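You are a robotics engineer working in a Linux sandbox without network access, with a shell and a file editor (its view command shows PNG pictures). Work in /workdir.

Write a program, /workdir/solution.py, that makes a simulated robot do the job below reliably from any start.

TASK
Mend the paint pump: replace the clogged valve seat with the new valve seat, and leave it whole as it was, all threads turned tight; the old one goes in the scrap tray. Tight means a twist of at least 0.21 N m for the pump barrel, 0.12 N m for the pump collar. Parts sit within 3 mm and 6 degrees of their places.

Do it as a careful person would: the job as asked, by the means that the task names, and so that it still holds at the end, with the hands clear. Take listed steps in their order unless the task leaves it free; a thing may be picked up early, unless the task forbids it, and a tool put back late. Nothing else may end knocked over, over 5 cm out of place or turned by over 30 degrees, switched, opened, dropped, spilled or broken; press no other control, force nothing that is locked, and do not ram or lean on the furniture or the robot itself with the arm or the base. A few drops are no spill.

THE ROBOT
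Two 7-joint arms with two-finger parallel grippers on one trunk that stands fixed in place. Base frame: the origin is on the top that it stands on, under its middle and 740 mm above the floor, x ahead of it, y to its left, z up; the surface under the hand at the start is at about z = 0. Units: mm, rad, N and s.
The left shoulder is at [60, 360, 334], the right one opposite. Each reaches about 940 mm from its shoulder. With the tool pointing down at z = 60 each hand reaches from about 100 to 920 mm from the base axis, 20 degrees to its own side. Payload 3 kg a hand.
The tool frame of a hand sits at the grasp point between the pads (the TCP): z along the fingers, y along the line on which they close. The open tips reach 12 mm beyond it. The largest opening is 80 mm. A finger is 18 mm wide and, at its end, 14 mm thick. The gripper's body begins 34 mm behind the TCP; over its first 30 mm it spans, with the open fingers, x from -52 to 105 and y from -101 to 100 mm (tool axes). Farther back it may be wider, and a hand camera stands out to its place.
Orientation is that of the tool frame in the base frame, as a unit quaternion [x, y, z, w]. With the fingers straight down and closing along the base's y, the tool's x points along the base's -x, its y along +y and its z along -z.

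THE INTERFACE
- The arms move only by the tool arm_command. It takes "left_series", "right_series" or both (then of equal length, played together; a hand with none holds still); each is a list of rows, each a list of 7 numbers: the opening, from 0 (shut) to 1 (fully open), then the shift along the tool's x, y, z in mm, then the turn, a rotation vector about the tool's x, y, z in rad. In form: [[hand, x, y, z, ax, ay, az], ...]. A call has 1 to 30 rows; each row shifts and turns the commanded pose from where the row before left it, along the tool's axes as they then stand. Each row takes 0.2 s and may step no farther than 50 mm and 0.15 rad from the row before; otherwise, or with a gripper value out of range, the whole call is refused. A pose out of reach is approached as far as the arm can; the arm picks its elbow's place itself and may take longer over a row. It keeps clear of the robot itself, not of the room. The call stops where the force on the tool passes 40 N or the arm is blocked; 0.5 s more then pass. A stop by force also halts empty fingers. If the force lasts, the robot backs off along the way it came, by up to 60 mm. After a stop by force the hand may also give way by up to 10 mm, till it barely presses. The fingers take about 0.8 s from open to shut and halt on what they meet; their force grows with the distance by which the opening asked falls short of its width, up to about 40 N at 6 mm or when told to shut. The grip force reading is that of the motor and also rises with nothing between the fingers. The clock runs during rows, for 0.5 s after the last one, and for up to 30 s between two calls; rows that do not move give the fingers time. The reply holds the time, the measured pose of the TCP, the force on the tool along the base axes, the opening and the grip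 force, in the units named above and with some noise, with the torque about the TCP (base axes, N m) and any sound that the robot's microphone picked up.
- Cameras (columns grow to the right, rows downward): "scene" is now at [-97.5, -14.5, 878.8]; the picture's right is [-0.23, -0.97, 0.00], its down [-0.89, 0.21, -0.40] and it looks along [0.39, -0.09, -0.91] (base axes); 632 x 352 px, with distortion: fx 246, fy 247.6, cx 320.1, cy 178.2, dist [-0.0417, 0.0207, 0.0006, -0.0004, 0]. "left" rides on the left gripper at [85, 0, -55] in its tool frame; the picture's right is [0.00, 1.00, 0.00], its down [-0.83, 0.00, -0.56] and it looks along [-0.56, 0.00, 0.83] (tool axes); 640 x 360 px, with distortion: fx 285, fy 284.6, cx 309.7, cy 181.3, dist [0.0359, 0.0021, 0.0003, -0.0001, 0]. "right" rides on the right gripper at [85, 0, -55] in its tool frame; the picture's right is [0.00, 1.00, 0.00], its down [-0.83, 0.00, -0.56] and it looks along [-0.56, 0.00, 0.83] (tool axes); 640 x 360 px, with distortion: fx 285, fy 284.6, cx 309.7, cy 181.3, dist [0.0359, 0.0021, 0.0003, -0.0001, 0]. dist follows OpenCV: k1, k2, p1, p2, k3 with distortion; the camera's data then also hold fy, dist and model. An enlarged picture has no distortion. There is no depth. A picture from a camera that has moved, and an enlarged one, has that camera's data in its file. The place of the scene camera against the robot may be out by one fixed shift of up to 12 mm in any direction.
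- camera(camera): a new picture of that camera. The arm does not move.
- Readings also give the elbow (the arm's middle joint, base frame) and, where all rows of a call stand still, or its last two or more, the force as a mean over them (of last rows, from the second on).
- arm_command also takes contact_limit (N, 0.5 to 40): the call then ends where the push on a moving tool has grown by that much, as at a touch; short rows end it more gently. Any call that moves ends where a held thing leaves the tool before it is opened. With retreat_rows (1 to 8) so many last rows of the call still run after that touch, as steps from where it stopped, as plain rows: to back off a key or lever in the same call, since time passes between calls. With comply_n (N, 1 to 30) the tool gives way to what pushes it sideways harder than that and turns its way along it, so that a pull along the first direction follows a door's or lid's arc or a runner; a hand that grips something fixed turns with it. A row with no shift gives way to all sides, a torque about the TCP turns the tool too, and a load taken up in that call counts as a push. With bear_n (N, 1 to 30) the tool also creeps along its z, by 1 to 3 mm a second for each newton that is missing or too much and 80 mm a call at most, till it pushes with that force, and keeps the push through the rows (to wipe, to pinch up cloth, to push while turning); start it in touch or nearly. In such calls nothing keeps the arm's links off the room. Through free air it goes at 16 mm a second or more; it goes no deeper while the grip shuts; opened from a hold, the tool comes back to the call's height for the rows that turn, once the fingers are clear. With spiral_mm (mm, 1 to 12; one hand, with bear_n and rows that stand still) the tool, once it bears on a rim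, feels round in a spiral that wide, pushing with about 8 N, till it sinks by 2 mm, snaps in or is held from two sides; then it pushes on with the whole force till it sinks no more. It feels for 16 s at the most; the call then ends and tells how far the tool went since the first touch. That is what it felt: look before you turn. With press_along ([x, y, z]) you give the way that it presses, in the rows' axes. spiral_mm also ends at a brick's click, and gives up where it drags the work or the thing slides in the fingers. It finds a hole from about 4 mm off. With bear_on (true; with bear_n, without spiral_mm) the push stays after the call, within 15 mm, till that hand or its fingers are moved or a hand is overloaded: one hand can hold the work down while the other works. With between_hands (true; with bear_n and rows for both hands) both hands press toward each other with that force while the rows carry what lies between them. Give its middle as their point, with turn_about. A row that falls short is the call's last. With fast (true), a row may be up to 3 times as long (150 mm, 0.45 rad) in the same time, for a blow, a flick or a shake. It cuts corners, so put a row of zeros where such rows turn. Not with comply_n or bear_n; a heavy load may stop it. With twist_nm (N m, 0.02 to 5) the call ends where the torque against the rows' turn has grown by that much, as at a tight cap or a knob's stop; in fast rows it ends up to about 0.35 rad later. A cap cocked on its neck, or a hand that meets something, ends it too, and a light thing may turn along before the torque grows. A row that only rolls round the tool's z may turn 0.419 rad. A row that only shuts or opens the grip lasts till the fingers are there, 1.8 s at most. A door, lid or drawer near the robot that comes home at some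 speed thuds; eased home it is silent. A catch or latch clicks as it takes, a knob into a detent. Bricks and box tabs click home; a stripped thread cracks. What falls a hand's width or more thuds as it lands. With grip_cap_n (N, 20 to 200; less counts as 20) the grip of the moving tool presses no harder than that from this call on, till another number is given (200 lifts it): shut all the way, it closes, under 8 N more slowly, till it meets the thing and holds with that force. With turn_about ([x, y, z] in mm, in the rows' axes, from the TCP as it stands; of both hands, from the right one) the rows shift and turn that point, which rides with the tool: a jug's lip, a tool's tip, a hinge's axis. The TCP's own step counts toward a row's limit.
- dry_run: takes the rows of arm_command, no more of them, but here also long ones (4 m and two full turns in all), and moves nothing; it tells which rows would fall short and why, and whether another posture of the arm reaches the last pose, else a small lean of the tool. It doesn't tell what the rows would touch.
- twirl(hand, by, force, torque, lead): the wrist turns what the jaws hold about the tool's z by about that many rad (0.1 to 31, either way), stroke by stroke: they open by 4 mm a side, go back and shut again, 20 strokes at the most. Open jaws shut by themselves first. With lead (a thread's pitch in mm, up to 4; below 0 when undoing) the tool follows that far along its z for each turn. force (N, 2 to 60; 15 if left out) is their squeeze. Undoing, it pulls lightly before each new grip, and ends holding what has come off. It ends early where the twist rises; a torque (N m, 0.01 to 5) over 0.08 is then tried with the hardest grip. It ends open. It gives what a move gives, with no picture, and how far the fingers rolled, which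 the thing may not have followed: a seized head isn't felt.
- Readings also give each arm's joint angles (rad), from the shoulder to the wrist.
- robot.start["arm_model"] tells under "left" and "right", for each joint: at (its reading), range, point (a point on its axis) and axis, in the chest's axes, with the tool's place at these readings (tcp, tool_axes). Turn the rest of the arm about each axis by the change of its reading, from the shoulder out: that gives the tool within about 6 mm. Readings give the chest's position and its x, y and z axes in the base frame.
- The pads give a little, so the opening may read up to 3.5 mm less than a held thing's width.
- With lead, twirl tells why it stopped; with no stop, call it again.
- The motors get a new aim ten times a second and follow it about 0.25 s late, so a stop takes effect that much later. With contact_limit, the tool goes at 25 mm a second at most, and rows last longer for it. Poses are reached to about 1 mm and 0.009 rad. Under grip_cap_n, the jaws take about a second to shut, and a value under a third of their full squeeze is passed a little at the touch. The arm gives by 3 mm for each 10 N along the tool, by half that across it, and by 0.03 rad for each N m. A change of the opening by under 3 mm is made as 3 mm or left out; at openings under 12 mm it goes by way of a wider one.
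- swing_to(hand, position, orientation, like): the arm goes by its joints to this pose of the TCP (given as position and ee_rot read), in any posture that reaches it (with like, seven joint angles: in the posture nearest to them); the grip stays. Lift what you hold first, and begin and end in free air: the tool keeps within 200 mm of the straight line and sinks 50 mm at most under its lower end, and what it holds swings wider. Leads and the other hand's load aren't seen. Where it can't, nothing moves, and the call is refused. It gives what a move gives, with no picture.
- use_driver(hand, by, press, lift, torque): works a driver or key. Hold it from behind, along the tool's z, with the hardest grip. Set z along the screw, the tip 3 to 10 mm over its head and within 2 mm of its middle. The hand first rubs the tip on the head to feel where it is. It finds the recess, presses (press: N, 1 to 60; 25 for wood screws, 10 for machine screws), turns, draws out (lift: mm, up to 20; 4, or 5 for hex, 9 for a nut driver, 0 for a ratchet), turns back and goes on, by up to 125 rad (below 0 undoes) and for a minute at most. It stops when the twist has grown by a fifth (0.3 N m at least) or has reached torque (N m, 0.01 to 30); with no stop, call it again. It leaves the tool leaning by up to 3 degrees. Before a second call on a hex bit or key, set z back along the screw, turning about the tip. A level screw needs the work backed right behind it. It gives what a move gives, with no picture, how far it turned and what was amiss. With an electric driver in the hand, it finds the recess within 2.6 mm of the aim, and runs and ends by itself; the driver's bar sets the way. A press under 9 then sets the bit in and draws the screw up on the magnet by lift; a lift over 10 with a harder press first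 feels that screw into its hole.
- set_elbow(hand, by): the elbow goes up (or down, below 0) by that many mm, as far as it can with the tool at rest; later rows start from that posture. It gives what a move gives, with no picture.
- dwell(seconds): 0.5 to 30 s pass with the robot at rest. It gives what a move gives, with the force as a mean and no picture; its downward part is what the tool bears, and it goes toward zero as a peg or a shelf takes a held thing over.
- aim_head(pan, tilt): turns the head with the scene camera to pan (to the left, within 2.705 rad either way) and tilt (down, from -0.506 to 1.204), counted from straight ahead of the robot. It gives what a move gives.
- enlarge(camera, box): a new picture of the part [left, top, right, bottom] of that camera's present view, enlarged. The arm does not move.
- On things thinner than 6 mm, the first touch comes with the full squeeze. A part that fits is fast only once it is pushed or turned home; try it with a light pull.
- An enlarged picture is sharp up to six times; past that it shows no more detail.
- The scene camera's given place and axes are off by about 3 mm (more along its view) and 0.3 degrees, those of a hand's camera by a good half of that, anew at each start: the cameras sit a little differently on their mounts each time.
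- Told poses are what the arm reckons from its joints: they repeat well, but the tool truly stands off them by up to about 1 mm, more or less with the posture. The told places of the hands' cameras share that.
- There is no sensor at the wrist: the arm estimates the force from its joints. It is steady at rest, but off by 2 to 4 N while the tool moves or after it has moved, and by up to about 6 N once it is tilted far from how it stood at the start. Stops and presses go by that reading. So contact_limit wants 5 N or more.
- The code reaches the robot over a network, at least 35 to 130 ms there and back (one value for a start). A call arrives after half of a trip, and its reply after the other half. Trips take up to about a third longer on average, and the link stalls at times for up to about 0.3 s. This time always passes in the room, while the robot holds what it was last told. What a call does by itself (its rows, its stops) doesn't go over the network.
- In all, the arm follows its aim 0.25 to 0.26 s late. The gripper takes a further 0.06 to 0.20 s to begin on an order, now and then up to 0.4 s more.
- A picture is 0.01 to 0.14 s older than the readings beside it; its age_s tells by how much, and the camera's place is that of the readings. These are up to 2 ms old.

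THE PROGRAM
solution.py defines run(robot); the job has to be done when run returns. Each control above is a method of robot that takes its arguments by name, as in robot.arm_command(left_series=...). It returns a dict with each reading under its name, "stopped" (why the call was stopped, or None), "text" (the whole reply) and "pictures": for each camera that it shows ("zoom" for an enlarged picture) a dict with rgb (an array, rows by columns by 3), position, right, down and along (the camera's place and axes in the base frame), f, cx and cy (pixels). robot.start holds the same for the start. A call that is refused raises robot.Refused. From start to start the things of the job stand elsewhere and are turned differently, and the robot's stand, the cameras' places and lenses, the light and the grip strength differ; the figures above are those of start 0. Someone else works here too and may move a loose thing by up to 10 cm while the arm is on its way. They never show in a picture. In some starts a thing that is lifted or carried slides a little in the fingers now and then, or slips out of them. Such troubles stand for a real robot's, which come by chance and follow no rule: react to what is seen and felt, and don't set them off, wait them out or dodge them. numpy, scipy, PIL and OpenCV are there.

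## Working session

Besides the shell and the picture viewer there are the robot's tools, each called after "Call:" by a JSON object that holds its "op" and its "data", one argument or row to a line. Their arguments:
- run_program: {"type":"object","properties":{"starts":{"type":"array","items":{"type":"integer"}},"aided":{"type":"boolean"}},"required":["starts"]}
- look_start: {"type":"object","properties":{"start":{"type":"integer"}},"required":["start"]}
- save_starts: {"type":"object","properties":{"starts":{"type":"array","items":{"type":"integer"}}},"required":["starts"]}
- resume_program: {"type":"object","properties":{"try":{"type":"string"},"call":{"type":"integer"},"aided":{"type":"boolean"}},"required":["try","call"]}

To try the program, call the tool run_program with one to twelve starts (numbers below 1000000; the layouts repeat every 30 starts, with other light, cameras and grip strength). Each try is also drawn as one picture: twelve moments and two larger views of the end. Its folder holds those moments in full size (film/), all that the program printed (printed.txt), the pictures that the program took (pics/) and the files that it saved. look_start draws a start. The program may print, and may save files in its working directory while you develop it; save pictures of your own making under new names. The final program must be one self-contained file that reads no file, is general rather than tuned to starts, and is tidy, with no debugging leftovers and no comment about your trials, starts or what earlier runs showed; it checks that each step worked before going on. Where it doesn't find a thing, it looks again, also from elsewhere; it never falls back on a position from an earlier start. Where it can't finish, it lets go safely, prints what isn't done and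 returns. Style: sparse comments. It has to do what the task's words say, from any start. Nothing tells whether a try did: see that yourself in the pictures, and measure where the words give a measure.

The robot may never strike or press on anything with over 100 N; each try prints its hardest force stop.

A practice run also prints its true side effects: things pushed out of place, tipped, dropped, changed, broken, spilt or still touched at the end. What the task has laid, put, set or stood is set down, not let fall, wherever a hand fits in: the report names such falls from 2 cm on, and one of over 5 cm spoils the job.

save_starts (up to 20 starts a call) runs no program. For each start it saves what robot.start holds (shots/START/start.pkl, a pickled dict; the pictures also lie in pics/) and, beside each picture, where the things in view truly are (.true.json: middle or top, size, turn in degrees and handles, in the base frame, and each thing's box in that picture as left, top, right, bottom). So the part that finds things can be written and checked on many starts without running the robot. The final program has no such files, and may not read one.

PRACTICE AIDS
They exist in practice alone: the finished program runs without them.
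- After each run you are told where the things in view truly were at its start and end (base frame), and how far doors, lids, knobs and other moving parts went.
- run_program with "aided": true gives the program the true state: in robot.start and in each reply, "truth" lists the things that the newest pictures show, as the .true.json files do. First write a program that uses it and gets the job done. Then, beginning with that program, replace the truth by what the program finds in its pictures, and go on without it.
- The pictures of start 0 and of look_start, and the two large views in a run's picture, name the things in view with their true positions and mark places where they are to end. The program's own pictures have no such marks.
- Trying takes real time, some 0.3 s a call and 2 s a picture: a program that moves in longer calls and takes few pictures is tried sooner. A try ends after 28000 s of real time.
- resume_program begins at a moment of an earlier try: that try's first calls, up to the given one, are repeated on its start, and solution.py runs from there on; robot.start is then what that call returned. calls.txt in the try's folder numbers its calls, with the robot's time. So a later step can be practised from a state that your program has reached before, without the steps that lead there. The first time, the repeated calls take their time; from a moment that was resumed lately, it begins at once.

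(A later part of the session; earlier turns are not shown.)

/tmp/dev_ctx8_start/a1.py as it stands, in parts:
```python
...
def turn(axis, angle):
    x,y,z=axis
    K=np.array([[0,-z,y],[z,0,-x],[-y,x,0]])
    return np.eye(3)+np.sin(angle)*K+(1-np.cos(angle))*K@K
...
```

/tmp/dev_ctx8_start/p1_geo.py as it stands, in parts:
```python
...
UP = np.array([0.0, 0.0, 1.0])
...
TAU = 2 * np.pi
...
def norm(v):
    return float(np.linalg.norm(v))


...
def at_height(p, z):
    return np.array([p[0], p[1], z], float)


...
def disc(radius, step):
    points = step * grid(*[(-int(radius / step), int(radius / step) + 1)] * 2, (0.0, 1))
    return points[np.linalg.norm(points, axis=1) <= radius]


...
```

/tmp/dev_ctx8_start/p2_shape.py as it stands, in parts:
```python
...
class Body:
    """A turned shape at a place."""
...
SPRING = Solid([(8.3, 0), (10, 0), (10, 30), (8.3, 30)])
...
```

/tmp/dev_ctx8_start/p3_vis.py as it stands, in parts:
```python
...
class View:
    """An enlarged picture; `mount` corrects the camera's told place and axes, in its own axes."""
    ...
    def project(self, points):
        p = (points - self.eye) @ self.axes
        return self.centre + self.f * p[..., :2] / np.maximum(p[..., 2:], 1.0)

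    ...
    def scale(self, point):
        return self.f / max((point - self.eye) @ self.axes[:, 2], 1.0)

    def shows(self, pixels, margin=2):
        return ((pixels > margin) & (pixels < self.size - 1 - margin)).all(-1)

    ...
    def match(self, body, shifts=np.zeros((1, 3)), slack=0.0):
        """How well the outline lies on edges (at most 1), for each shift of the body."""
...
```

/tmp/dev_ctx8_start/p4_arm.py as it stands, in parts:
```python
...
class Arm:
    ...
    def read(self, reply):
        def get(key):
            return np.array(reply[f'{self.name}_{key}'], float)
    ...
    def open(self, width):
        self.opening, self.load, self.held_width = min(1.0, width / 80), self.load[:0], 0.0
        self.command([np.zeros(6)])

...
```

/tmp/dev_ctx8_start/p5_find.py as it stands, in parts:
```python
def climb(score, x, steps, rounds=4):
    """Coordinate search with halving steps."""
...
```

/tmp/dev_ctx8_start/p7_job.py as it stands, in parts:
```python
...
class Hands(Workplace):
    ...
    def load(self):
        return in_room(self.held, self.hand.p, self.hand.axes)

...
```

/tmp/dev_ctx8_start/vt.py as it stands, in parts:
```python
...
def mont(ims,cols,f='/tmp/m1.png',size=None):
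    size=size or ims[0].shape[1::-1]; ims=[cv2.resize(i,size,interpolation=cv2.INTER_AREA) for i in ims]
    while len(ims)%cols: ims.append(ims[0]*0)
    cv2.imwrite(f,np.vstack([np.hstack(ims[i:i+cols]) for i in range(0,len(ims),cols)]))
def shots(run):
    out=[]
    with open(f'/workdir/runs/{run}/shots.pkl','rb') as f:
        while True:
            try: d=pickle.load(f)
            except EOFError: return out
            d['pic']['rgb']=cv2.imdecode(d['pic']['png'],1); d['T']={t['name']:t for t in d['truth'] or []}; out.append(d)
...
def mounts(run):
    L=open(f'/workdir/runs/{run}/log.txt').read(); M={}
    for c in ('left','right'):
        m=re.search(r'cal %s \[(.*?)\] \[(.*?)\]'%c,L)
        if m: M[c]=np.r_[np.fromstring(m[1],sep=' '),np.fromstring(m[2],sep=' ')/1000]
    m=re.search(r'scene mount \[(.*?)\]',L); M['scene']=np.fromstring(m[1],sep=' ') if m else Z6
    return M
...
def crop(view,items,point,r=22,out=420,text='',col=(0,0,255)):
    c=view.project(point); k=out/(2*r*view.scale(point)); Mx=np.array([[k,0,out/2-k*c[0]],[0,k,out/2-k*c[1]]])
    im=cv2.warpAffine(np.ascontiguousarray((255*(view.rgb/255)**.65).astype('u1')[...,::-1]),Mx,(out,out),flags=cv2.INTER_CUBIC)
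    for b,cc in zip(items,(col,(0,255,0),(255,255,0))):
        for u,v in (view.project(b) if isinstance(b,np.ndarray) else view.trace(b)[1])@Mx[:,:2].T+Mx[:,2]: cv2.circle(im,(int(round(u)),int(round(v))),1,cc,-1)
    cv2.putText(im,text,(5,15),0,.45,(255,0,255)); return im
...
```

```bash
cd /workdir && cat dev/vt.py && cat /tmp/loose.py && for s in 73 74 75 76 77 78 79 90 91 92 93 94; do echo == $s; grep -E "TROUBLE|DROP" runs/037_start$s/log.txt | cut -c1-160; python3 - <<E
import pickle
d=pickle.load(open('runs/037_start$s/state.pkl','rb'))
for n in ('spring','steel poppet','poppet cage','clogged valve seat','valve seat'):
    o=d['T'].get(n); print('   ',n,o and {k:v for k,v in o.items() if k in('centre','size','yaw','tilt')})
E
done
```

```text
import os,pickle,glob,json,sys,time
exec(''.join(open(f'/workdir/dev/{n}.py').read() for n in ('p1_geo','p2_shape','p3_vis','p4_arm','p5_find') if os.path.exists(f'/workdir/dev/{n}.py')))
np.set_printoptions(precision=2,suppress=True,linewidth=200)
Z6=np.zeros(6)
def loadpic(f):
    c=json.load(open(f[:-3]+'json')); c['rgb']=cv2.imread(f)[...,::-1]; return c
def draw(view,items,gamma=.7,s=1,text=''):
    im=np.ascontiguousarray((255*(view.rgb/255)**gamma).astype('u1')[...,::-1]); im=cv2.resize(im,None,fx=s,fy=s,interpolation=cv2.INTER_CUBIC)
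    for b in items:
        for u,v in (view.project(b) if isinstance(b,np.ndarray) else view.trace(b)[1]): cv2.circle(im,(int((u+.5)*s),int((v+.5)*s)),0 if s<2 else 1,(0,0,255),-1)
    cv2.putText(im,text,(5,15),0,.5,(255,0,255)); return im
def mont(ims,cols,f='/tmp/m1.png',size=None):
    size=size or ims[0].shape[1::-1]; ims=[cv2.resize(i,size,interpolation=cv2.INTER_AREA) for i in ims]
    while len(ims)%cols: ims.append(ims[0]*0)
    cv2.imwrite(f,np.vstack([np.hstack(ims[i:i+cols]) for i in range(0,len(ims),cols)]))
def shots(run):
    out=[]
    with open(f'/workdir/runs/{run}/shots.pkl','rb') as f:
        while True:
            try: d=pickle.load(f)
            except EOFError: return out
            d['pic']['rgb']=cv2.imdecode(d['pic']['png'],1); d['T']={t['name']:t for t in d['truth'] or []}; out.append(d)
def audit(pairs,reach=0.8,name=''):
    """per rim / flank residuals (mm): dr, dz"""
    D={}
    for view,b in pairs:
        local,px,n=view.trace(b)
        if not len(local): continue
        r=np.hypot(local[:,0],local[:,1]); rims={tuple(v) for v in np.vstack(b.solid.profiles).round(3)}
        sc=np.array([view.scale(p) for p in local@b.axes.T+b.foot]); off,w=view.edges(px,n,np.clip(reach*np.median(sc),2,14))
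        J=[((view.project((local+d*.01)@b.axes.T+b.foot)-px)*n).sum(1)*100 for d in (local*[1,1,0]/r[:,None],UP)]
        for i in range(len(local)):
            k=(round(r[i],3),round(local[i,2],3))
            if k not in rims: k=('flank',int(np.searchsorted(np.unique(np.vstack(b.solid.profiles)[:,1]),local[i,2])),round(r[i]))
            D.setdefault(k,[]).append((J[0][i]/sc[i],J[1][i]/sc[i],off[i]/sc[i],w[i]))
    print(name)
    for k in sorted(D,key=lambda k:(k[0]=='flank',k[1])):
        a=np.array(D[k]); x=np.zeros(2)
        if len(a)<15: continue
        for it in range(20):
            w=a[:,3]/(1+((a[:,2]-a[:,:2]@x)/(.5 if it<8 else .15))**2)**2; x=np.linalg.solve(a[:,:2].T*w@a[:,:2]+.3*np.eye(2),a[:,:2].T*w@a[:,2])
        e=a[:,2]-a[:,:2]@x; print('  ',*k,f'n={len(a)} trust={a[:,3].mean():.2f} dr={x[0]:.2f} dz={x[1]:.2f} inl={(a[:,3]*(abs(e)<.2)).sum()/a[:,3].sum():.2f}')
import re
def mounts(run):
    L=open(f'/workdir/runs/{run}/log.txt').read(); M={}
    for c in ('left','right'):
        m=re.search(r'cal %s \[(.*?)\] \[(.*?)\]'%c,L)
        if m: M[c]=np.r_[np.fromstring(m[1],sep=' '),np.fromstring(m[2],sep=' ')/1000]
    m=re.search(r'scene mount \[(.*?)\]',L); M['scene']=np.fromstring(m[1],sep=' ') if m else Z6
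    return M
def toolof(view,n,cam):
    st=pickle.load(open(f'/workdir/shots/{n}/start.pkl','rb')); v0=View(st['pictures'][cam]); R=Rotation.from_quat(st[cam+'_ee_rot']).as_matrix()
    A=view.told_axes@(R.T@v0.told_axes).T; return view.told-A@(R.T@(v0.told-st[cam+'_position'])),A
def crop(view,items,point,r=22,out=420,text='',col=(0,0,255)):
    c=view.project(point); k=out/(2*r*view.scale(point)); Mx=np.array([[k,0,out/2-k*c[0]],[0,k,out/2-k*c[1]]])
    im=cv2.warpAffine(np.ascontiguousarray((255*(view.rgb/255)**.65).astype('u1')[...,::-1]),Mx,(out,out),flags=cv2.INTER_CUBIC)
    for b,cc in zip(items,(col,(0,255,0),(255,255,0))):
        for u,v in (view.project(b) if isinstance(b,np.ndarray) else view.trace(b)[1])@Mx[:,:2].T+Mx[:,2]: cv2.circle(im,(int(round(u)),int(round(v))),1,cc,-1)
    cv2.putText(im,text,(5,15),0,.45,(255,0,255)); return im
def finger_plane(view,p,A,w):
    face=np.c_[np.full(1,0),np.zeros((1,2))]
    ys,zs=np.meshgrid(np.arange(3,17,.2)+w/2,np.arange(-2,11,1.0)); pts=np.stack([9+0*ys,ys,zs],-1)
    g=view.soft.mean(2); ds=np.arange(-5,5,.05); sc=[]
    if not view.shows(view.project(p+(pts*[1,-1,1]).reshape(-1,3)@A.T)).all(): return None
    for d in ds:
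        a,b=(np.diff(view.sample(g,p+(pts*[1,k,1]+[0,d,0])@A.T),axis=1) for k in (1,-1))
        sc.append((a*b).sum()/np.sqrt((a*a).sum()*(b*b).sum()))
    return round(ds[np.argmax(sc)],2),round(max(sc),2)
exec(open('/workdir/dev/vt.py').read())
def cases(name,runs='036_*'):
    for run in sorted(glob.glob('/workdir/runs/'+runs)):
        run=os.path.basename(run); M=mounts(run)
        for k,s in enumerate(shots(run)):
            t=s['T'].get(name)
            if t and 'centre' in t: yield run,k,s,View(s['pic'],M[s['cam']]),t
if __name__=='__main__':
    ims=[]; seen={}
    for run,k,s,v,t in cases('spring'):
        c=np.array(t['centre'],float)
        if abs(t.get('tilt',0))>20 and v.shows(v.project(c),20) and v.scale(c)>0.8:
            key=(run,s['cam']=='scene',round(np.log(v.scale(c))*1.5))
            if key in seen: continue
            seen[key]=1; ims.append(crop(v,[],c,45,260,f"{run[9:]} {k} {s['cam'][0]} {v.scale(c):.1f}"))
    print(len(ims)); mont(ims[:24],6)
== 73
 329.0 DROP cage [ 80.94  81.25 193.71]
 349.3 DROP poppet [ 30.32 -35.92 193.15]
 373.1 DROP old seat [ 39.     6.39 217.84]
 397.3 DROP new seat [ -14.23 -105.13  190.6 ]
    spring {'centre': [427.0, 236.0, 42.0], 'size': [21.0, 20.0, 30.0], 'yaw': -87.0, 'tilt': 0}
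    steel poppet {'centre': [379.0, 121.0, 133.0], 'size': [16.0, 16.0, 18.0], 'yaw': -90.0, 'tilt': 0}
    poppet cage {'centre': [427.0, 235.0, 18.0], 'size': [25.0, 25.0, 35.0], 'yaw': -86.0, 'tilt': 0}
    clogged valve seat {'centre': [468.0, 508.0, 12.0], 'size': [25.0, 25.0, 20.0], 'yaw': 102.0, 'tilt': 60}
    valve seat {'centre': [326.0, 4.0, 10.0], 'size': [25.0, 25.0, 20.0], 'yaw': 139.0, 'tilt': 0}
== 74
 433.8 DROP cage [-19.1  -39.33 199.39]
 462.1 DROP poppet [ 74.17   1.52 208.99]
 488.8 DROP old seat [ 28.49 -62.36 219.69]
 522.0 DROP new seat [ -4.08  68.43 175.29]
    spring {'centre': [288.0, 95.0, 166.0], 'size': [21.0, 20.0, 30.0], 'yaw': -88.0, 'tilt': 0}
    steel poppet {'centre': [348.0, 152.0, 133.0], 'size': [16.0, 16.0, 18.0], 'yaw': -89.0, 'tilt': 0}
    poppet cage {'centre': [288.0, 95.0, 142.0], 'size': [25.0, 25.0, 35.0], 'yaw': -88.0, 'tilt': 0}
    clogged valve seat {'centre': [312.0, 85.0, 134.0], 'size': [25.0, 25.0, 20.0], 'yaw': -90.0, 'tilt': 0}
    valve seat {'centre': [327.0, 194.0, 134.0], 'size': [25.0, 25.0, 20.0], 'yaw': 70.0, 'tilt': 0}
== 75
 345.3 DROP cage [-18.27 -11.67 215.16]
 375.2 DROP poppet [ 130.09 -246.7   194.36]
 401.7 DROP old seat [ 82.14 -65.82 210.3 ]
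 427.8 DROP new seat [-103.24  -73.49  194.27]
    spring {'centre': [59.0, 22.0, 10.0], 'size': [21.0, 20.0, 30.0], 'yaw': -63.0, 'tilt': 90}
    steel poppet {'centre': [495.0, -84.0, 8.0], 'size': [16.0, 16.0, 18.0], 'yaw': -31.0, 'tilt': 90}
    poppet cage {'centre': [296.0, 30.0, 13.0], 'size': [25.0, 25.0, 35.0], 'yaw': 155.0, 'tilt': 90}
    clogged valve seat {'centre': [459.0, 31.0, 10.0], 'size': [25.0, 25.0, 20.0], 'yaw': -87.0, 'tilt': 0}
    valve seat {'centre': [198.0, 60.0, 10.0], 'size': [25.0, 25.0, 20.0], 'yaw': -60.0, 'tilt': 0}
== 76
 362.8 DROP cage [ 99.04   6.81 179.38]
 384.1 DROP poppet [176.3   51.75 202.12]
 409.2 DROP old seat [  19.75 -141.72  209.22]
 438.8 DROP new seat [ 25.34  84.5  181.79]
    spring {'centre': [391.0, 126.0, 10.0], 'size': [21.0, 20.0, 30.0], 'yaw': -89.0, 'tilt': 90}
    steel poppet {'centre': [420.0, 167.0, 8.0], 'size': [16.0, 16.0, 18.0], 'yaw': -127.0, 'tilt': 90}
    poppet cage {'centre': [309.0, 37.0, 13.0], 'size': [25.0, 25.0, 35.0], 'yaw': -25.0, 'tilt': 90}
    clogged valve seat {'centre': [235.0, -73.0, 10.0], 'size': [25.0, 25.0, 20.0], 'yaw': -13.0, 'tilt': 180}
    valve seat {'centre': [291.0, 204.0, 10.0], 'size': [25.0, 25.0, 20.0], 'yaw': -70.0, 'tilt': 0}
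== 77
 352.0 DROP cage [ 149.9  -118.78  168.49]
 386.9 DROP poppet [ -44.66 -226.1   176.9 ]
 409.7 DROP old seat [-43.52 -75.47 181.94]
 438.3 DROP new seat [ 51.01 146.4  188.01]
    spring {'centre': [440.0, 39.0, 42.0], 'size': [21.0, 20.0, 30.0], 'yaw': -91.0, 'tilt': 0}
    steel poppet {'centre': [245.0, -85.0, 8.0], 'size': [16.0, 16.0, 18.0], 'yaw': -9.0, 'tilt': 90}
    poppet cage {'centre': [439.0, 39.0, 18.0], 'size': [25.0, 25.0, 35.0], 'yaw': -91.0, 'tilt': 0}
    clogged valve seat {'centre': [285.0, 69.0, 10.0], 'size': [25.0, 25.0, 20.0], 'yaw': -99.0, 'tilt': 180}
    valve seat {'centre': [343.0, 315.0, 12.0], 'size': [25.0, 25.0, 20.0], 'yaw': 5.0, 'tilt': 115}
== 78
 366.9 DROP cage [100.37  26.78 189.14]
 389.7 DROP poppet [148.65  60.79 209.01]
 423.7 DROP old seat [-62.5  -60.79 192.76]
 452.2 DROP new seat [ 83.43 -50.55 171.55]
    spring {'centre': [425.0, 126.0, 10.0], 'size': [21.0, 20.0, 30.0], 'yaw': 0.0, 'tilt': 90}
    steel poppet {'centre': [427.0, 232.0, 8.0], 'size': [16.0, 16.0, 18.0], 'yaw': -107.0, 'tilt': 90}
    poppet cage {'centre': [382.0, 210.0, 13.0], 'size': [25.0, 25.0, 35.0], 'yaw': 150.0, 'tilt': 90}
    clogged valve seat {'centre': [247.0, 26.0, 10.0], 'size': [25.0, 25.0, 20.0], 'yaw': 36.0, 'tilt': 0}
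    valve seat {'centre': [374.0, 112.0, 10.0], 'size': [25.0, 25.0, 20.0], 'yaw': -124.0, 'tilt': 180}
== 79
 341.4 DROP cage [ 72.75 149.64 196.14]
 366.7 DROP poppet [ 18.1  -76.58 189.22]
 399.2 DROP old seat [ -31.06 -124.14  176.17]
 424.6 DROP new seat [113.62   7.92 203.59]
    spring {'centre': [406.0, 343.0, 10.0], 'size': [21.0, 20.0, 30.0], 'yaw': -55.0, 'tilt': 90}
    steel poppet {'centre': [435.0, -46.0, 8.0], 'size': [16.0, 16.0, 18.0], 'yaw': 61.0, 'tilt': 90}
    poppet cage {'centre': [461.0, 312.0, 18.0], 'size': [25.0, 25.0, 35.0], 'yaw': -121.0, 'tilt': 0}
    clogged valve seat {'centre': [316.0, 33.0, 10.0], 'size': [25.0, 25.0, 20.0], 'yaw': -90.0, 'tilt': 0}
    valve seat {'centre': [478.0, 277.0, 13.0], 'size': [25.0, 25.0, 20.0], 'yaw': -27.0, 'tilt': 90}
== 90
 331.2 DROP cage [ 72.83 192.49 192.04]
 358.5 DROP poppet [ 81.73 -18.4  185.32]
 382.5 DROP old seat [ 21.61  -5.6  187.11]
 411.0 DROP new seat [ 89.98 -64.3  204.35]
    spring {'centre': [405.0, 274.0, 42.0], 'size': [21.0, 20.0, 30.0], 'yaw': -84.0, 'tilt': 0}
    steel poppet {'centre': [444.0, 99.0, 8.0], 'size': [16.0, 16.0, 18.0], 'yaw': 127.0, 'tilt': 90}
    poppet cage {'centre': [405.0, 273.0, 18.0], 'size': [25.0, 25.0, 35.0], 'yaw': -85.0, 'tilt': 0}
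    clogged valve seat {'centre': [403.0, 112.0, 134.0], 'size': [25.0, 25.0, 20.0], 'yaw': -65.0, 'tilt': 180}
    valve seat {'centre': [454.0, 55.0, 12.0], 'size': [25.0, 25.0, 20.0], 'yaw': -111.0, 'tilt': 60}
== 91
 347.1 DROP cage [-21.15 -85.28 188.15]
 368.5 DROP poppet [148.57  18.57 182.24]
 394.2 DROP old seat [ 81.89 -12.56 167.05]
 431.5 DROP new seat [-69.79  69.6  206.27]
    spring {'centre': [293.0, -45.0, 10.0], 'size': [21.0, 20.0, 30.0], 'yaw': -62.0, 'tilt': 90}
    steel poppet {'centre': [478.0, 50.0, 8.0], 'size': [16.0, 16.0, 18.0], 'yaw': -125.0, 'tilt': 90}
    poppet cage {'centre': [266.0, -61.0, 14.0], 'size': [25.0, 25.0, 35.0], 'yaw': -64.0, 'tilt': 99}
    clogged valve seat {'centre': [468.0, -94.0, 12.0], 'size': [25.0, 25.0, 20.0], 'yaw': 100.0, 'tilt': 60}
    valve seat {'centre': [270.0, 102.0, 134.0], 'size': [25.0, 25.0, 20.0], 'yaw': -68.0, 'tilt': 0}
== 92
 354.8 DROP cage [103.87  21.04 187.3 ]
 376.4 DROP poppet [ 61.38  32.48 211.58]
 401.6 DROP old seat [-45.51 -46.21 206.66]
 441.5 DROP new seat [-103.12   38.23  202.56]
    spring {'centre': [370.0, 109.0, 10.0], 'size': [21.0, 20.0, 30.0], 'yaw': -47.0, 'tilt': 90}
    steel poppet {'centre': [350.0, 153.0, 9.0], 'size': [16.0, 16.0, 18.0], 'yaw': -37.0, 'tilt': 180}
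    poppet cage {'centre': [425.0, 181.0, 13.0], 'size': [25.0, 25.0, 35.0], 'yaw': 127.0, 'tilt': 90}
    clogged valve seat {'centre': [201.0, 59.0, 134.0], 'size': [25.0, 25.0, 20.0], 'yaw': -89.0, 'tilt': 0}
    valve seat None
== 93
 334.7 TROUBLE the poppet is not where it was
 351.1 TROUBLE the old seat is not where it was
 394.4 DROP new seat [-39.81 -35.94 206.64]
    spring {'centre': [349.0, 150.0, 189.0], 'size': [21.0, 20.0, 30.0], 'yaw': -90.0, 'tilt': 0}
    steel poppet None
    poppet cage {'centre': [350.0, 150.0, 165.0], 'size': [25.0, 25.0, 35.0], 'yaw': -92.0, 'tilt': 0}
    clogged valve seat {'centre': [350.0, 150.0, 146.0], 'size': [25.0, 25.0, 20.0], 'yaw': -91.0, 'tilt': 0}
    valve seat {'centre': [311.0, 130.0, 134.0], 'size': [25.0, 25.0, 20.0], 'yaw': 115.0, 'tilt': 0}
== 94
 566.6 DROP cage [-51.03 -32.95 204.64]
 588.6 DROP poppet [-121.85  -27.52  207.96]
 615.9 DROP old seat [-24.57  -5.86 216.47]
 645.3 DROP new seat [ -2.02  33.05 208.76]
    spring {'centre': [248.0, 130.0, 166.0], 'size': [21.0, 20.0, 30.0], 'yaw': -89.0, 'tilt': 0}
    steel poppet {'centre': [176.0, 90.0, 8.0], 'size': [16.0, 16.0, 18.0], 'yaw': -12.0, 'tilt': 90}
    poppet cage {'centre': [248.0, 129.0, 142.0], 'size': [25.0, 25.0, 35.0], 'yaw': -89.0, 'tilt': 0}
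    clogged valve seat {'centre': [271.0, 114.0, 134.0], 'size': [25.0, 25.0, 20.0], 'yaw': -67.0, 'tilt': 0}
    valve seat {'centre': [300.0, 158.0, 154.0], 'size': [25.0, 25.0, 20.0], 'yaw': -139.0, 'tilt': 0}
```

```bash
cd /workdir && cat dev/lg.sh; grep -vE "^ *[0-9.]+ +(\. |shot)" runs/037_start93/log.txt | cut -c1-220 | tail -32; echo; grep -E "PLAN|stroke|TROUBLE" runs/037_start94/log.txt | cut -c1-150
```

```text
#!/bin/bash
# lg.sh run [from-pattern] [lines]  (no arm steps)
grep -v " \. [lr] n=" /workdir/runs/$1/log.txt | grep -v " shot " | sed 's/np.float64//g; s/  */ /g; s/pump //g; s/paint //g; s/\.0\b//g' | sed -n "/${2:-.}/,\$p" | head -${3:-400} | cut -c1-${W:-170}
 243.5    twist 0.05 [1.6 2.6 8. ]
 246.8    tub [352.1  150.58] 0.92 [('paint tub', [350.0, 150.0, 72.0], -90.0, 0)]
 246.8    barrel [0.04 0.   7.84] 0.78 [('pump barrel', [350.0, 150.0, 186.0], 115.0, 0), ('pump collar', [350.0, 150.0, 230.0], 115.0, 0), ('pump head', [351.0, 130.0, 270.0], -89.0, 0)]
 246.8 stroke [150.    0.    0.6] rise 7.85 7.84
 258.3    give [-2.1 -0.6] draw [-1.36 -0.44]
 264.8    twist 0.0 [7.3 0.6 3.2]
 268.0    tub [352.07 150.66] 0.92 [('paint tub', [350.0, 150.0, 72.0], -90.0, 0)]
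 268.0    barrel [-0.    0.03  9.06] 0.77 [('pump barrel', [350.0, 150.0, 187.0], -95.0, 0), ('pump collar', [350.0, 150.0, 231.0], -95.0, 0), ('pump head', [351.0, 130.0, 270.0], -89.0, 0)]
 268.0 stroke [150.   -0.1   0.5] rise 9.09 9.06
 279.7    give [-2.   -0.39] draw [-1.34 -0.49]
 287.6 pull 3.092206709455013 -2.1
 290.5 PLAN parking [350. 330.   0.] [70. 65.]
 294.2    cap [-0.42  0.51  1.67] 0.88 lean 0.4 [('pump barrel', [346.0, 330.0, 91.0], 55.0, 0), ('pump head', [348.0, 309.0, 158.0], -88.0, 0)]
 300.0 set down barrel 0.7
 302.9    parked [348.04 329.85   0.  ] 0.74 [('pump barrel', [346.0, 330.0, 46.0], 55.0, 0), ('pump head', [348.0, 309.0, 112.0], -88.0, 0)]
 302.9    nozzle -86.66757996644492
 309.1 PLAN cag l [75.  0.  0.]
 311.2    tub [351.98 150.18] 0.73 [('paint tub', [350.0, 150.0, 72.0], -90.0, 0)]
 311.2 take cage [350.88 150.5  164.5 ] 0.82 [('poppet cage', [349.0, 150.0, 165.0], -90.0, 0)]
 323.5    gripped [ 0.67 -0.35  0.  ] 24.1
 332.6 PLAN pop l [75.  0.  0.]
 334.7    tub [351.91 150.13] 0.67 [('paint tub', [350.0, 150.0, 72.0], -90.0, 0)]
 334.7 take poppet [351.91 150.13 159.  ] 0.11 []
 334.7 TROUBLE the poppet is not where it was
 349.0 PLAN old l [75.  0.  0.]
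 351.1    tub [351.77 150.23] 0.64 [('paint tub', [350.0, 150.0, 72.0], -90.0, 0)]
 351.1 take old seat [351.77 150.23 146.  ] 0.3 [('clogged valve seat', [350.0, 150.0, 146.0], -91.0, 0)]
 351.1 TROUBLE the old seat is not where it was
 377.5 PLAN new l [135.  -9.  -9.]
 379.7 take new seat [417.64  17.9   10.  ] 0.74 [('valve seat', [416.0, 18.0, 10.0], 115.0, 0)]
 385.5    gripped [-0.5   0.12  0.08] 17.7
 394.4 DROP new seat [-39.81 -35.94 206.64]

  90.7 PLAN strokes l [60. 40.]
 126.8 stroke [25.8 -0.  -0.7] rise 0.29 0.47
 139.1 stroke [40.   0.  -0.7] rise 0.72 0.95
 152.1 stroke [40.   0.  -0.7] rise 1.07 1.11
 164.6 stroke [40.  -0.  -0.7] rise 1.48 1.65
 176.7 stroke [40.  -0.  -0.7] rise 1.92 2.17
 189.5 stroke [40.   0.  -0.7] rise 2.25 2.24
 202.0 stroke [40.   0.1 -0.6] rise 2.6 2.63
 216.0 stroke [40.   0.  -0.6] rise 2.99 3.14
 229.0 stroke [40.  -0.  -0.6] rise 3.26 3.1
 240.9 stroke [40.  -0.  -0.6] rise 3.57 3.5
 255.5 stroke [40.   0.  -0.6] rise 3.98 4.18
 267.9 stroke [40.  -0.1 -0.7] rise 4.26 4.13
 280.5 stroke [40.   0.1 -0.7] rise 4.6 4.61
 293.1 stroke [40.   0.1 -0.6] rise 5.0 5.16
 305.9 stroke [40.   0.  -0.6] rise 5.39 5.53
 317.8 stroke [40.   0.  -0.6] rise 5.63 5.42
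 329.9 stroke [40.   0.  -0.5] rise 5.97 5.98
 342.1 stroke [40.  -0.  -0.5] rise 6.23 6.07
 359.7 stroke [40.   0.  -0.5] rise 6.6 6.69
 371.9 stroke [40.   0.1 -0.4] rise 7.01 7.17
 386.4 stroke [40.  -0.1 -0.5] rise 7.27 7.1
 401.1 stroke [40.  -0.1 -0.6] rise 7.64 7.74
 413.8 stroke [40.   0.1 -0.5] rise 7.95 7.88
 428.4 stroke [40.   0.1 -0.4] rise 8.24 8.14
 440.6 stroke [40.  -0.1 -0.5] rise 8.59 8.62
 454.6 stroke [40.   0.1 -0.4] rise 9.05 9.35
 466.6 stroke [40.  -0.  -0.5] rise 9.27 9.02
 479.3 stroke [40.  -0.1 -0.6] rise 9.51 9.27
 495.6 stroke [40.   0.  -0.6] rise 9.75 9.54
 514.4 PLAN parking [380. 300.   0.] [60. 65.]
 542.0 PLAN cag r [0. 0. 0.]
 571.2 PLAN pop r [0. 0. 0.]
 593.6 PLAN old r [0. 0. 0.]
 628.2 PLAN new r [135.  -9.  -9.]
```

```bash
cd /workdir && rm -f /tmp/m1.png && cat > /tmp/v1.py <<'E'
exec(open('/tmp/loose.py').read().split("if __name__")[0])
ims=[]; 
name=sys.argv[1]
for run in sorted(glob.glob('/workdir/runs/037_*')):
    run=os.path.basename(run); M=mounts(run); st=pickle.load(open(f'/workdir/runs/{run}/state.pkl','rb'))
    t=st['T'].get(name)
    if not t or (name=='spring' and t['tilt']<20): continue
    c=np.array(t['centre'],float); row={}
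    for k,s in enumerate(shots(run)):
        tag=s['tag']
        if tag in('tile','ring','close '+name):
            v=View(s['pic'],M[s['cam']])
            if v.shows(v.project(c),15) and (tag not in row or name in s['T']):
                row[tag]=crop(v,[],c,40,200,f"{run[9:]} {k} {s['cam'][0]} {v.scale(c):.1f} {'T' if name in s['T'] else ''}")
    ims+=[row.get(k,np.zeros((200,200,3),'u1')) for k in('tile','ring','close '+name)]
print(len(ims)); mont(ims,6 if name=='spring' else 9)
E
python3 /tmp/v1.py spring
```

```text
18
```

View /tmp/m1.png

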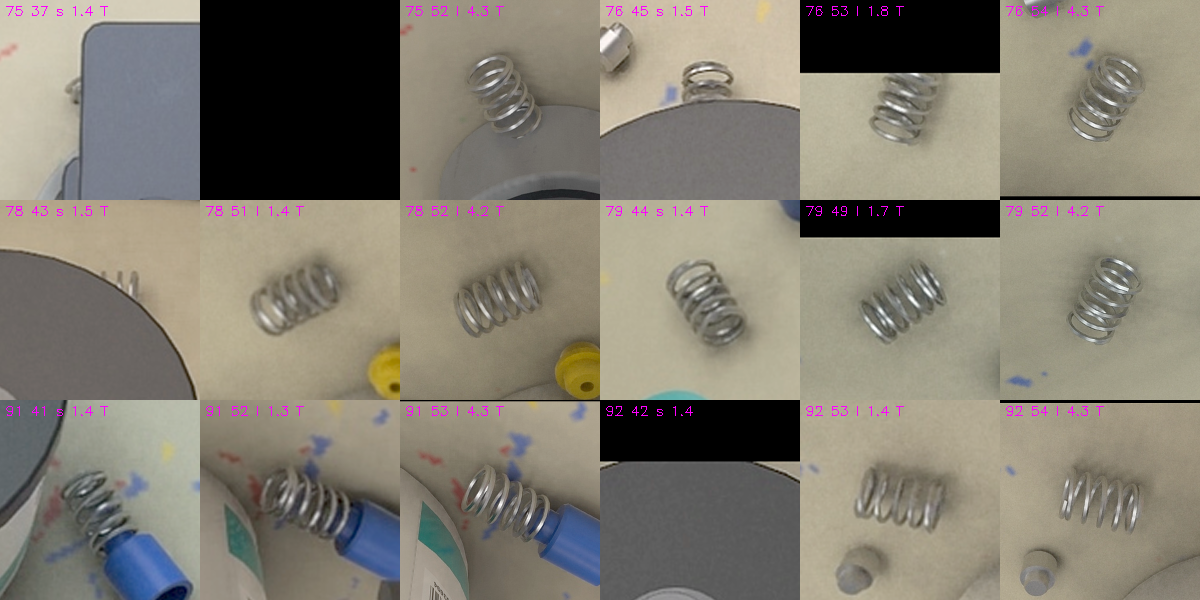

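```bash
cd /workdir && rm -f /tmp/m1.png && python3 /tmp/v1.py "steel poppet"
```

```text
33
```

View /tmp/m1.png

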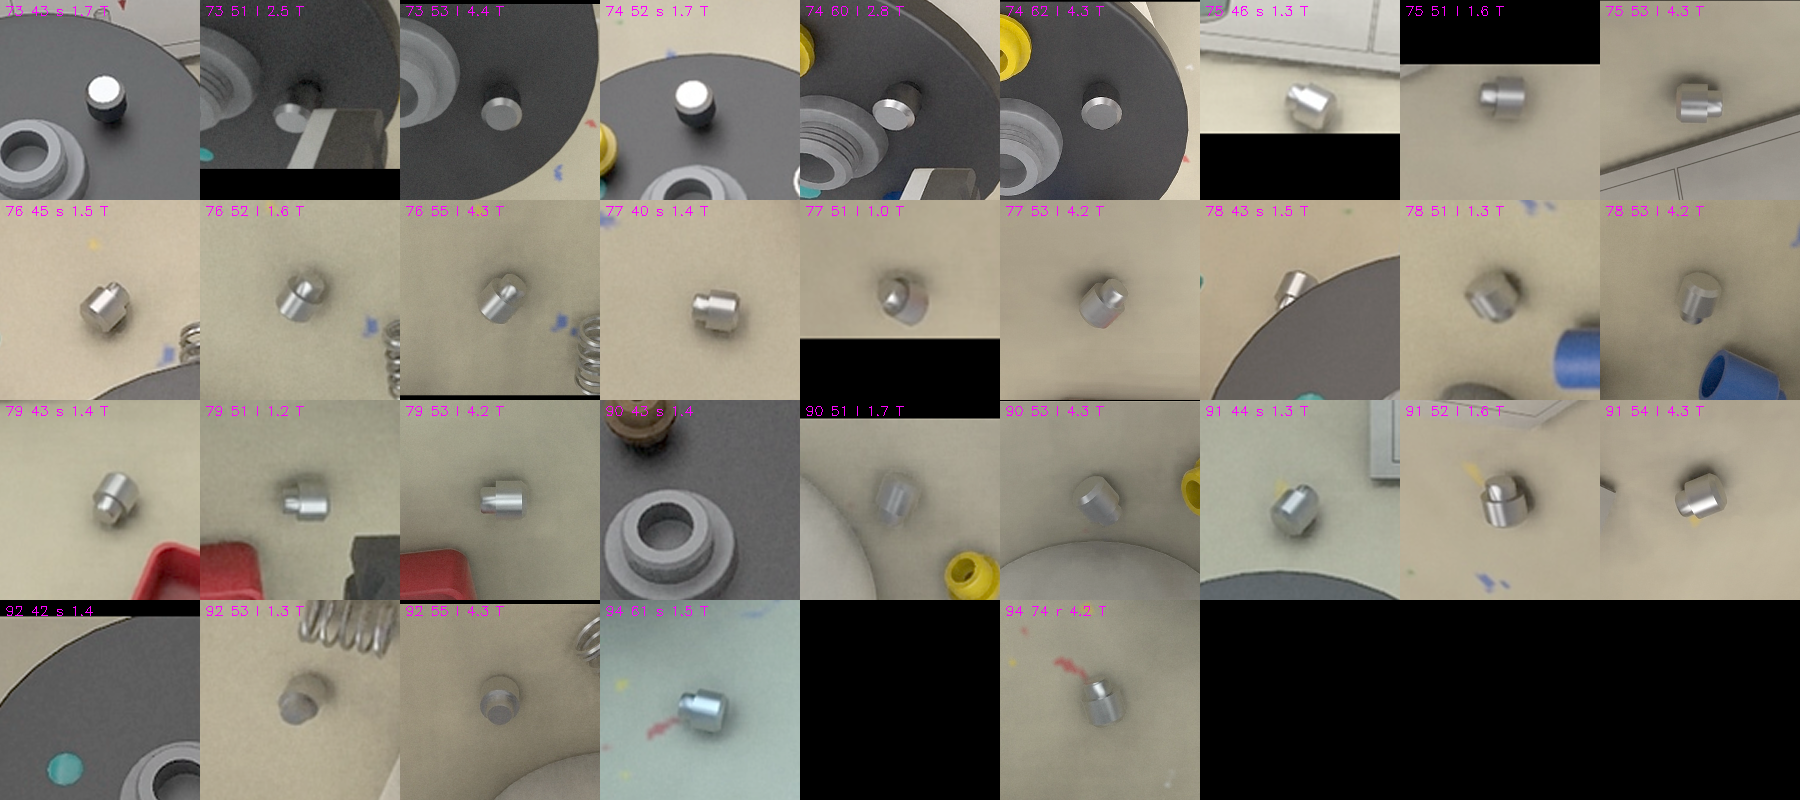

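```bash
cd /workdir && rm -f /tmp/m1.png && cat > /tmp/v2.py <<'E'
exec(open('/tmp/loose.py').read().split("if __name__")[0])
ims=[]; 
for n in (78,92,79,76,77,74):
    run=f'037_start{n}'; M=mounts(run); st=pickle.load(open(f'/workdir/runs/{run}/state.pkl','rb'))
    c=np.array(st['T']['spring']['centre'],float)
    for s in shots(run):
        if s['tag']=='close spring':
            v=View(s['pic'],M[s['cam']]); ims.append(crop(v,[],c,26,500,str(n)))
mont(ims,3)
E
python3 /tmp/v2.py
```

```text
(no output)
```

View /tmp/m1.png

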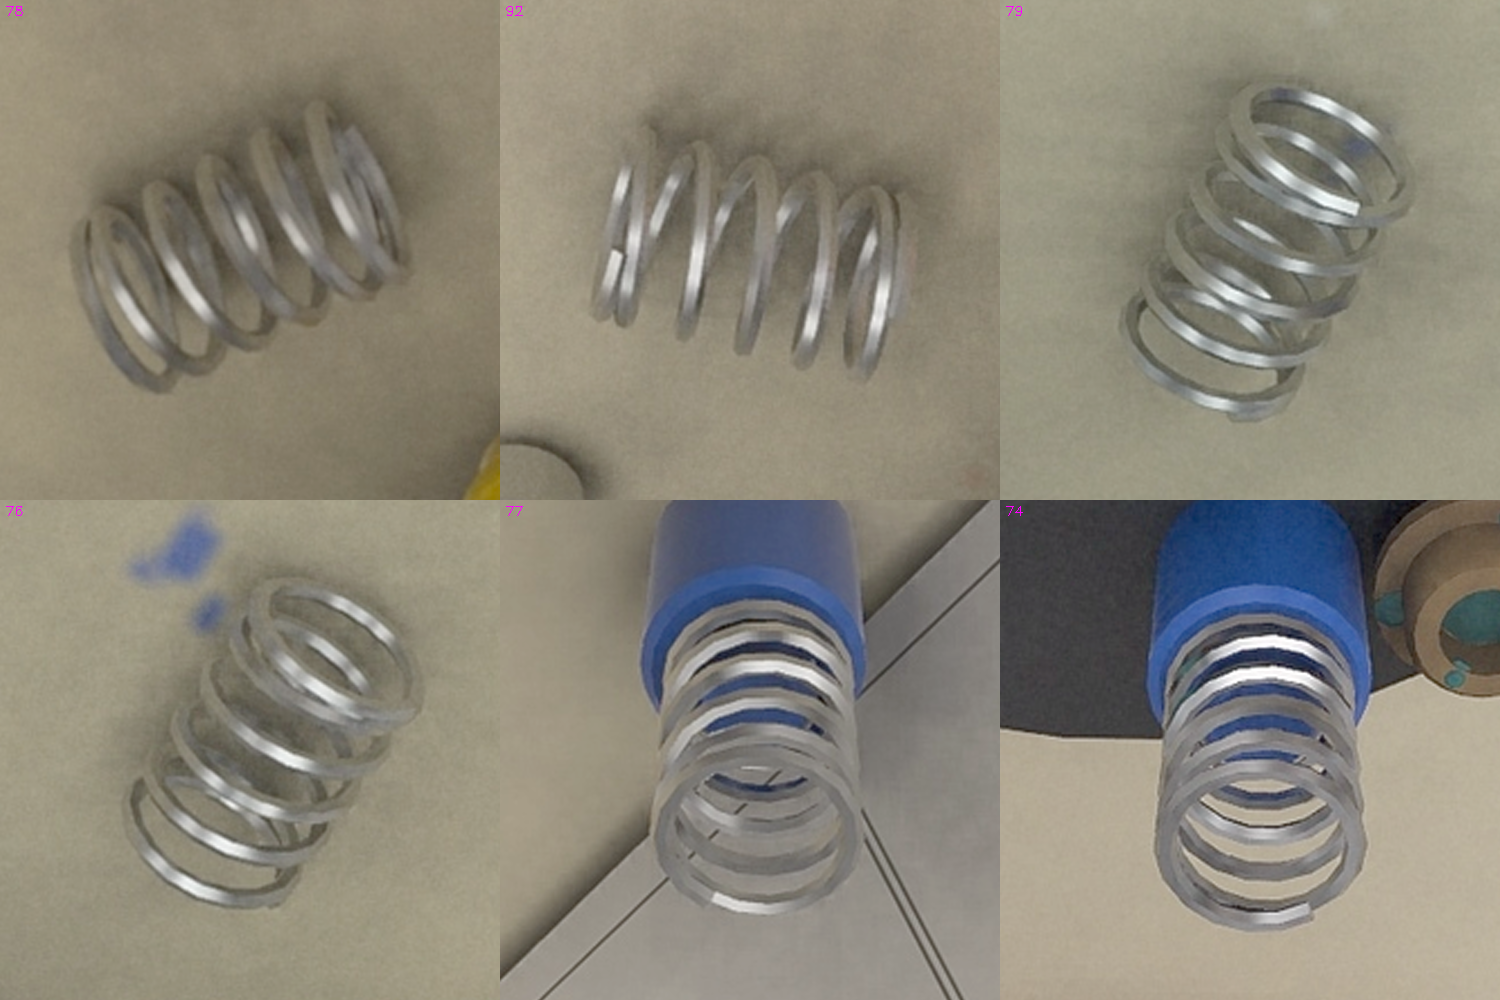

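```bash
cd /workdir && rm -f /tmp/m1.png && cat > /tmp/v3.py <<'E'
exec(open('/tmp/loose.py').read().split("if __name__")[0])
from scipy.optimize import minimize
class Coil(Solid):
    def __init__(self,N=6,a1=1,z1=2.9,r=9.1,w=.9,hand=1,z0=.9):
        self.profiles,self.radius,self.height=SPRING.profiles,10,30
        a=np.linspace(0,N,240); self.w=w
        self.wire=np.c_[r*np.cos(hand*TAU*(a-N/2)),r*np.sin(hand*TAU*(a-N/2)),np.interp(a,[0,a1,N-a1,N],[z0,z1,30-z1,30-z0])]
    def outline(self,eye):
        along=np.gradient(self.wire,axis=0); out=np.cross(along,eye-self.wire); out*=self.w/np.linalg.norm(out,axis=1)[:,None]
        return np.vstack([self.wire+out,self.wire-out]),np.vstack([along,along])
V=[]
for n in (78,92,79,76,75):
    run=f'037_start{n}'; M=mounts(run); st=pickle.load(open(f'/workdir/runs/{run}/state.pkl','rb'))
    c=np.array(st['T']['spring']['centre'],float)
    V+=[(View(s['pic'],M[s['cam']]),c) for s in shots(run) if s['tag']=='close spring']
def lying(C,c,x):
    A=turn(UP*x[2])@turn([0,np.pi/2,0])@turn(UP*x[3]); return Body(C,at_height(c,10)+[x[0],x[1],0]-15*A[:,2],A)
def best(C,v,c):
    sh=disc(4,1); T=[(s.max(),*sh[s.argmax()][:2],h,r) for h in np.arange(0,np.pi,.13) for r in np.arange(0,TAU,.8) for s in [v.match(lying(C,c,[0,0,h,r]),sh,.6)]]
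    return max((climb(lambda x:v.match(lying(C,c,x))[0],t[1:],[.4,.4,.05,.3]) for t in sorted(T)[-3:]),key=lambda t:t[1])
for hand in (1,-1):
    R=[best(Coil(hand=hand),v,c) for v,c in V]; print(hand,[round(r[1],2) for r in R])
    if hand==1 or sum(r[1] for r in R)>sum(r[1] for r in RB): RB,H=R,hand
X=[r[0] for r in RB]; p=np.array([6,1,2.9,9.1,.9,.9])
mk=lambda p:Coil(*p[:5],H,p[5])
for it in range(4):
    p,s=climb(lambda p:np.mean([v.match(lying(C,c,x))[0] for C in [mk(p)] for (v,c),x in zip(V,X)]),p,[.1,.1,.3,.1,.1,.2])
    R=[climb(lambda x:v.match(lying(mk(p),c,x))[0],x,[.3,.3,.03,.2]) for (v,c),x in zip(V,X)]; X=[r[0] for r in R]
    print(p,s,[round(r[1],2) for r in R])
mont([crop(v,[lying(mk(p),c,x)],c,24,500) for (v,c),x in zip(V,X)],3)
E
OMP_NUM_THREADS=1 python3 /tmp/v3.py
```

```text
1 [np.float64(0.47), np.float64(0.45), np.float64(0.38), np.float64(0.4), np.float64(0.43)]
-1 [np.float64(0.4), np.float64(0.34), np.float64(0.36), np.float64(0.34), np.float64(0.35)]
[5.85 1.01 2.98 9.27 0.95 1.6 ] 0.4598401433708654 [np.float64(0.55), np.float64(0.54), np.float64(0.42), np.float64(0.43), np.float64(0.46)]
[5.85 1.02 3.01 9.25 0.96 1.58] 0.4783893500190926 [np.float64(0.55), np.float64(0.54), np.float64(0.42), np.float64(0.42), np.float64(0.46)]
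[5.85 1.02 3.01 9.25 0.96 1.58] 0.47860308047418687 [np.float64(0.55), np.float64(0.54), np.float64(0.42), np.float64(0.42), np.float64(0.46)]
[5.85 1.02 3.01 9.25 0.96 1.58] 0.47860308047418687 [np.float64(0.55), np.float64(0.54), np.float64(0.42), np.float64(0.42), np.float64(0.46)]
```

View /tmp/m1.png

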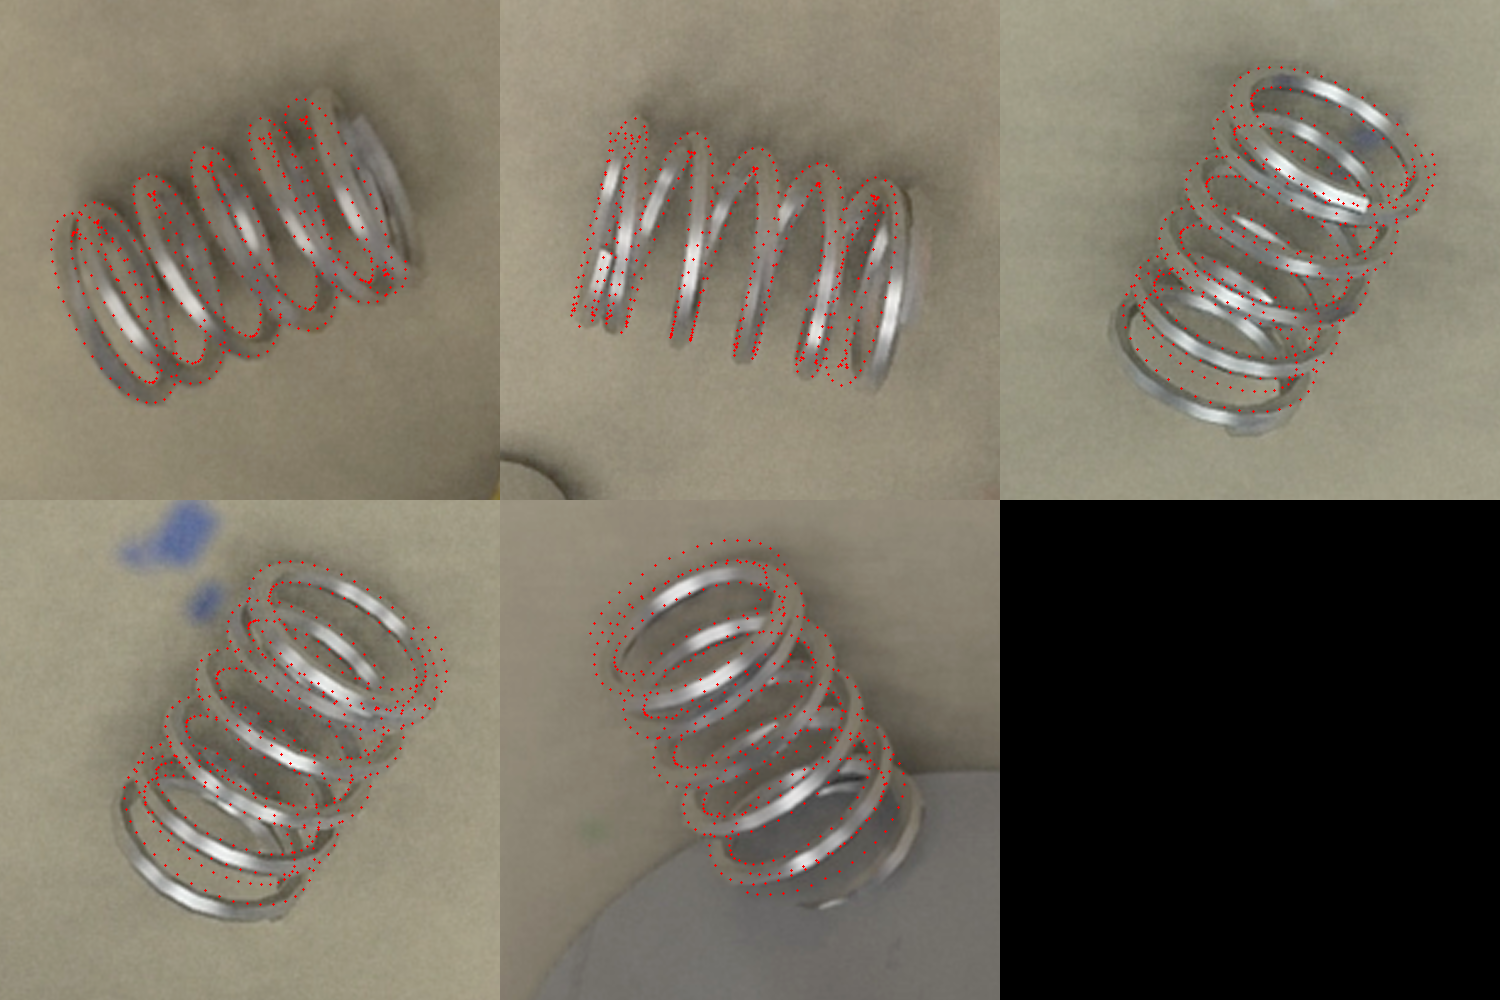

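```bash
cd /workdir && rm -f /tmp/m1.png && cat > /tmp/v4.py <<'E'
exec(open('/tmp/v3.py').read().split("for hand in")[0])
from multiprocessing import Pool
def ev(p):
    C=Coil(*p[:5],1,p[5]); R=[best(C,v,c) for v,c in V]; X=[r[0] for r in R]
    mk=lambda p:Coil(*p[:5],1,p[5])
    for it in range(2):
        p,s=climb(lambda p:np.mean([v.match(lying(C,c,x))[0] for C in [mk(p)] for (v,c),x in zip(V,X)]),p,[.1,.1,.3,.1,.1,.2],3)
        R=[climb(lambda x:v.match(lying(mk(p),c,x))[0],x,[.3,.3,.03,.2],3) for (v,c),x in zip(V,X)]; X=[r[0] for r in R]
    return np.mean([r[1] for r in R]),p,X,np.array([r[1] for r in R])
P=[np.array([N,a,15-(N/2-a)*pitch,9.1,.9,.9]) for N in(5.5,6,6.5) for a in(.5,.75,1) for pitch in (5.8,6.2) if 15-(N/2-a)*pitch>.5]
R=sorted(Pool(8).map(ev,P),key=lambda r:-r[0])
for r in R[:8]: print(round(r[0],3),r[1],r[3])
_,p,X,_=R[0]
mont([crop(v,[lying(Coil(*p[:5],1,p[5]),c,x)],c,24,400) for (v,c),x in zip(V,X)],3)
E
nproc; OMP_NUM_THREADS=1 timeout 550 python3 /tmp/v4.py
```

```text
2
0.509 [5.52 0.5  0.82 9.25 0.95 1.15] [0.58 0.55 0.47 0.47 0.48]
0.508 [6.   0.83 1.2  9.22 0.98 1.05] [0.56 0.56 0.48 0.47 0.46]
0.507 [6.5  1.02 0.97 9.25 0.93 1.  ] [0.53 0.54 0.5  0.48 0.49]
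0.477 [5.42 0.75 2.6  9.22 0.93 0.7 ] [0.54 0.53 0.43 0.43 0.47]
0.471 [6.   1.   2.45 9.2  0.9  1.4 ] [0.53 0.52 0.44 0.41 0.46]
0.471 [5.4  1.   4.15 9.2  0.9  1.2 ] [0.52 0.51 0.43 0.43 0.46]
0.465 [5.25 0.53 2.03 9.25 0.78 1.15] [0.48 0.5  0.43 0.46 0.45]
0.461 [6.   1.2  3.62 9.22 0.9  1.25] [0.52 0.51 0.4  0.41 0.46]
```

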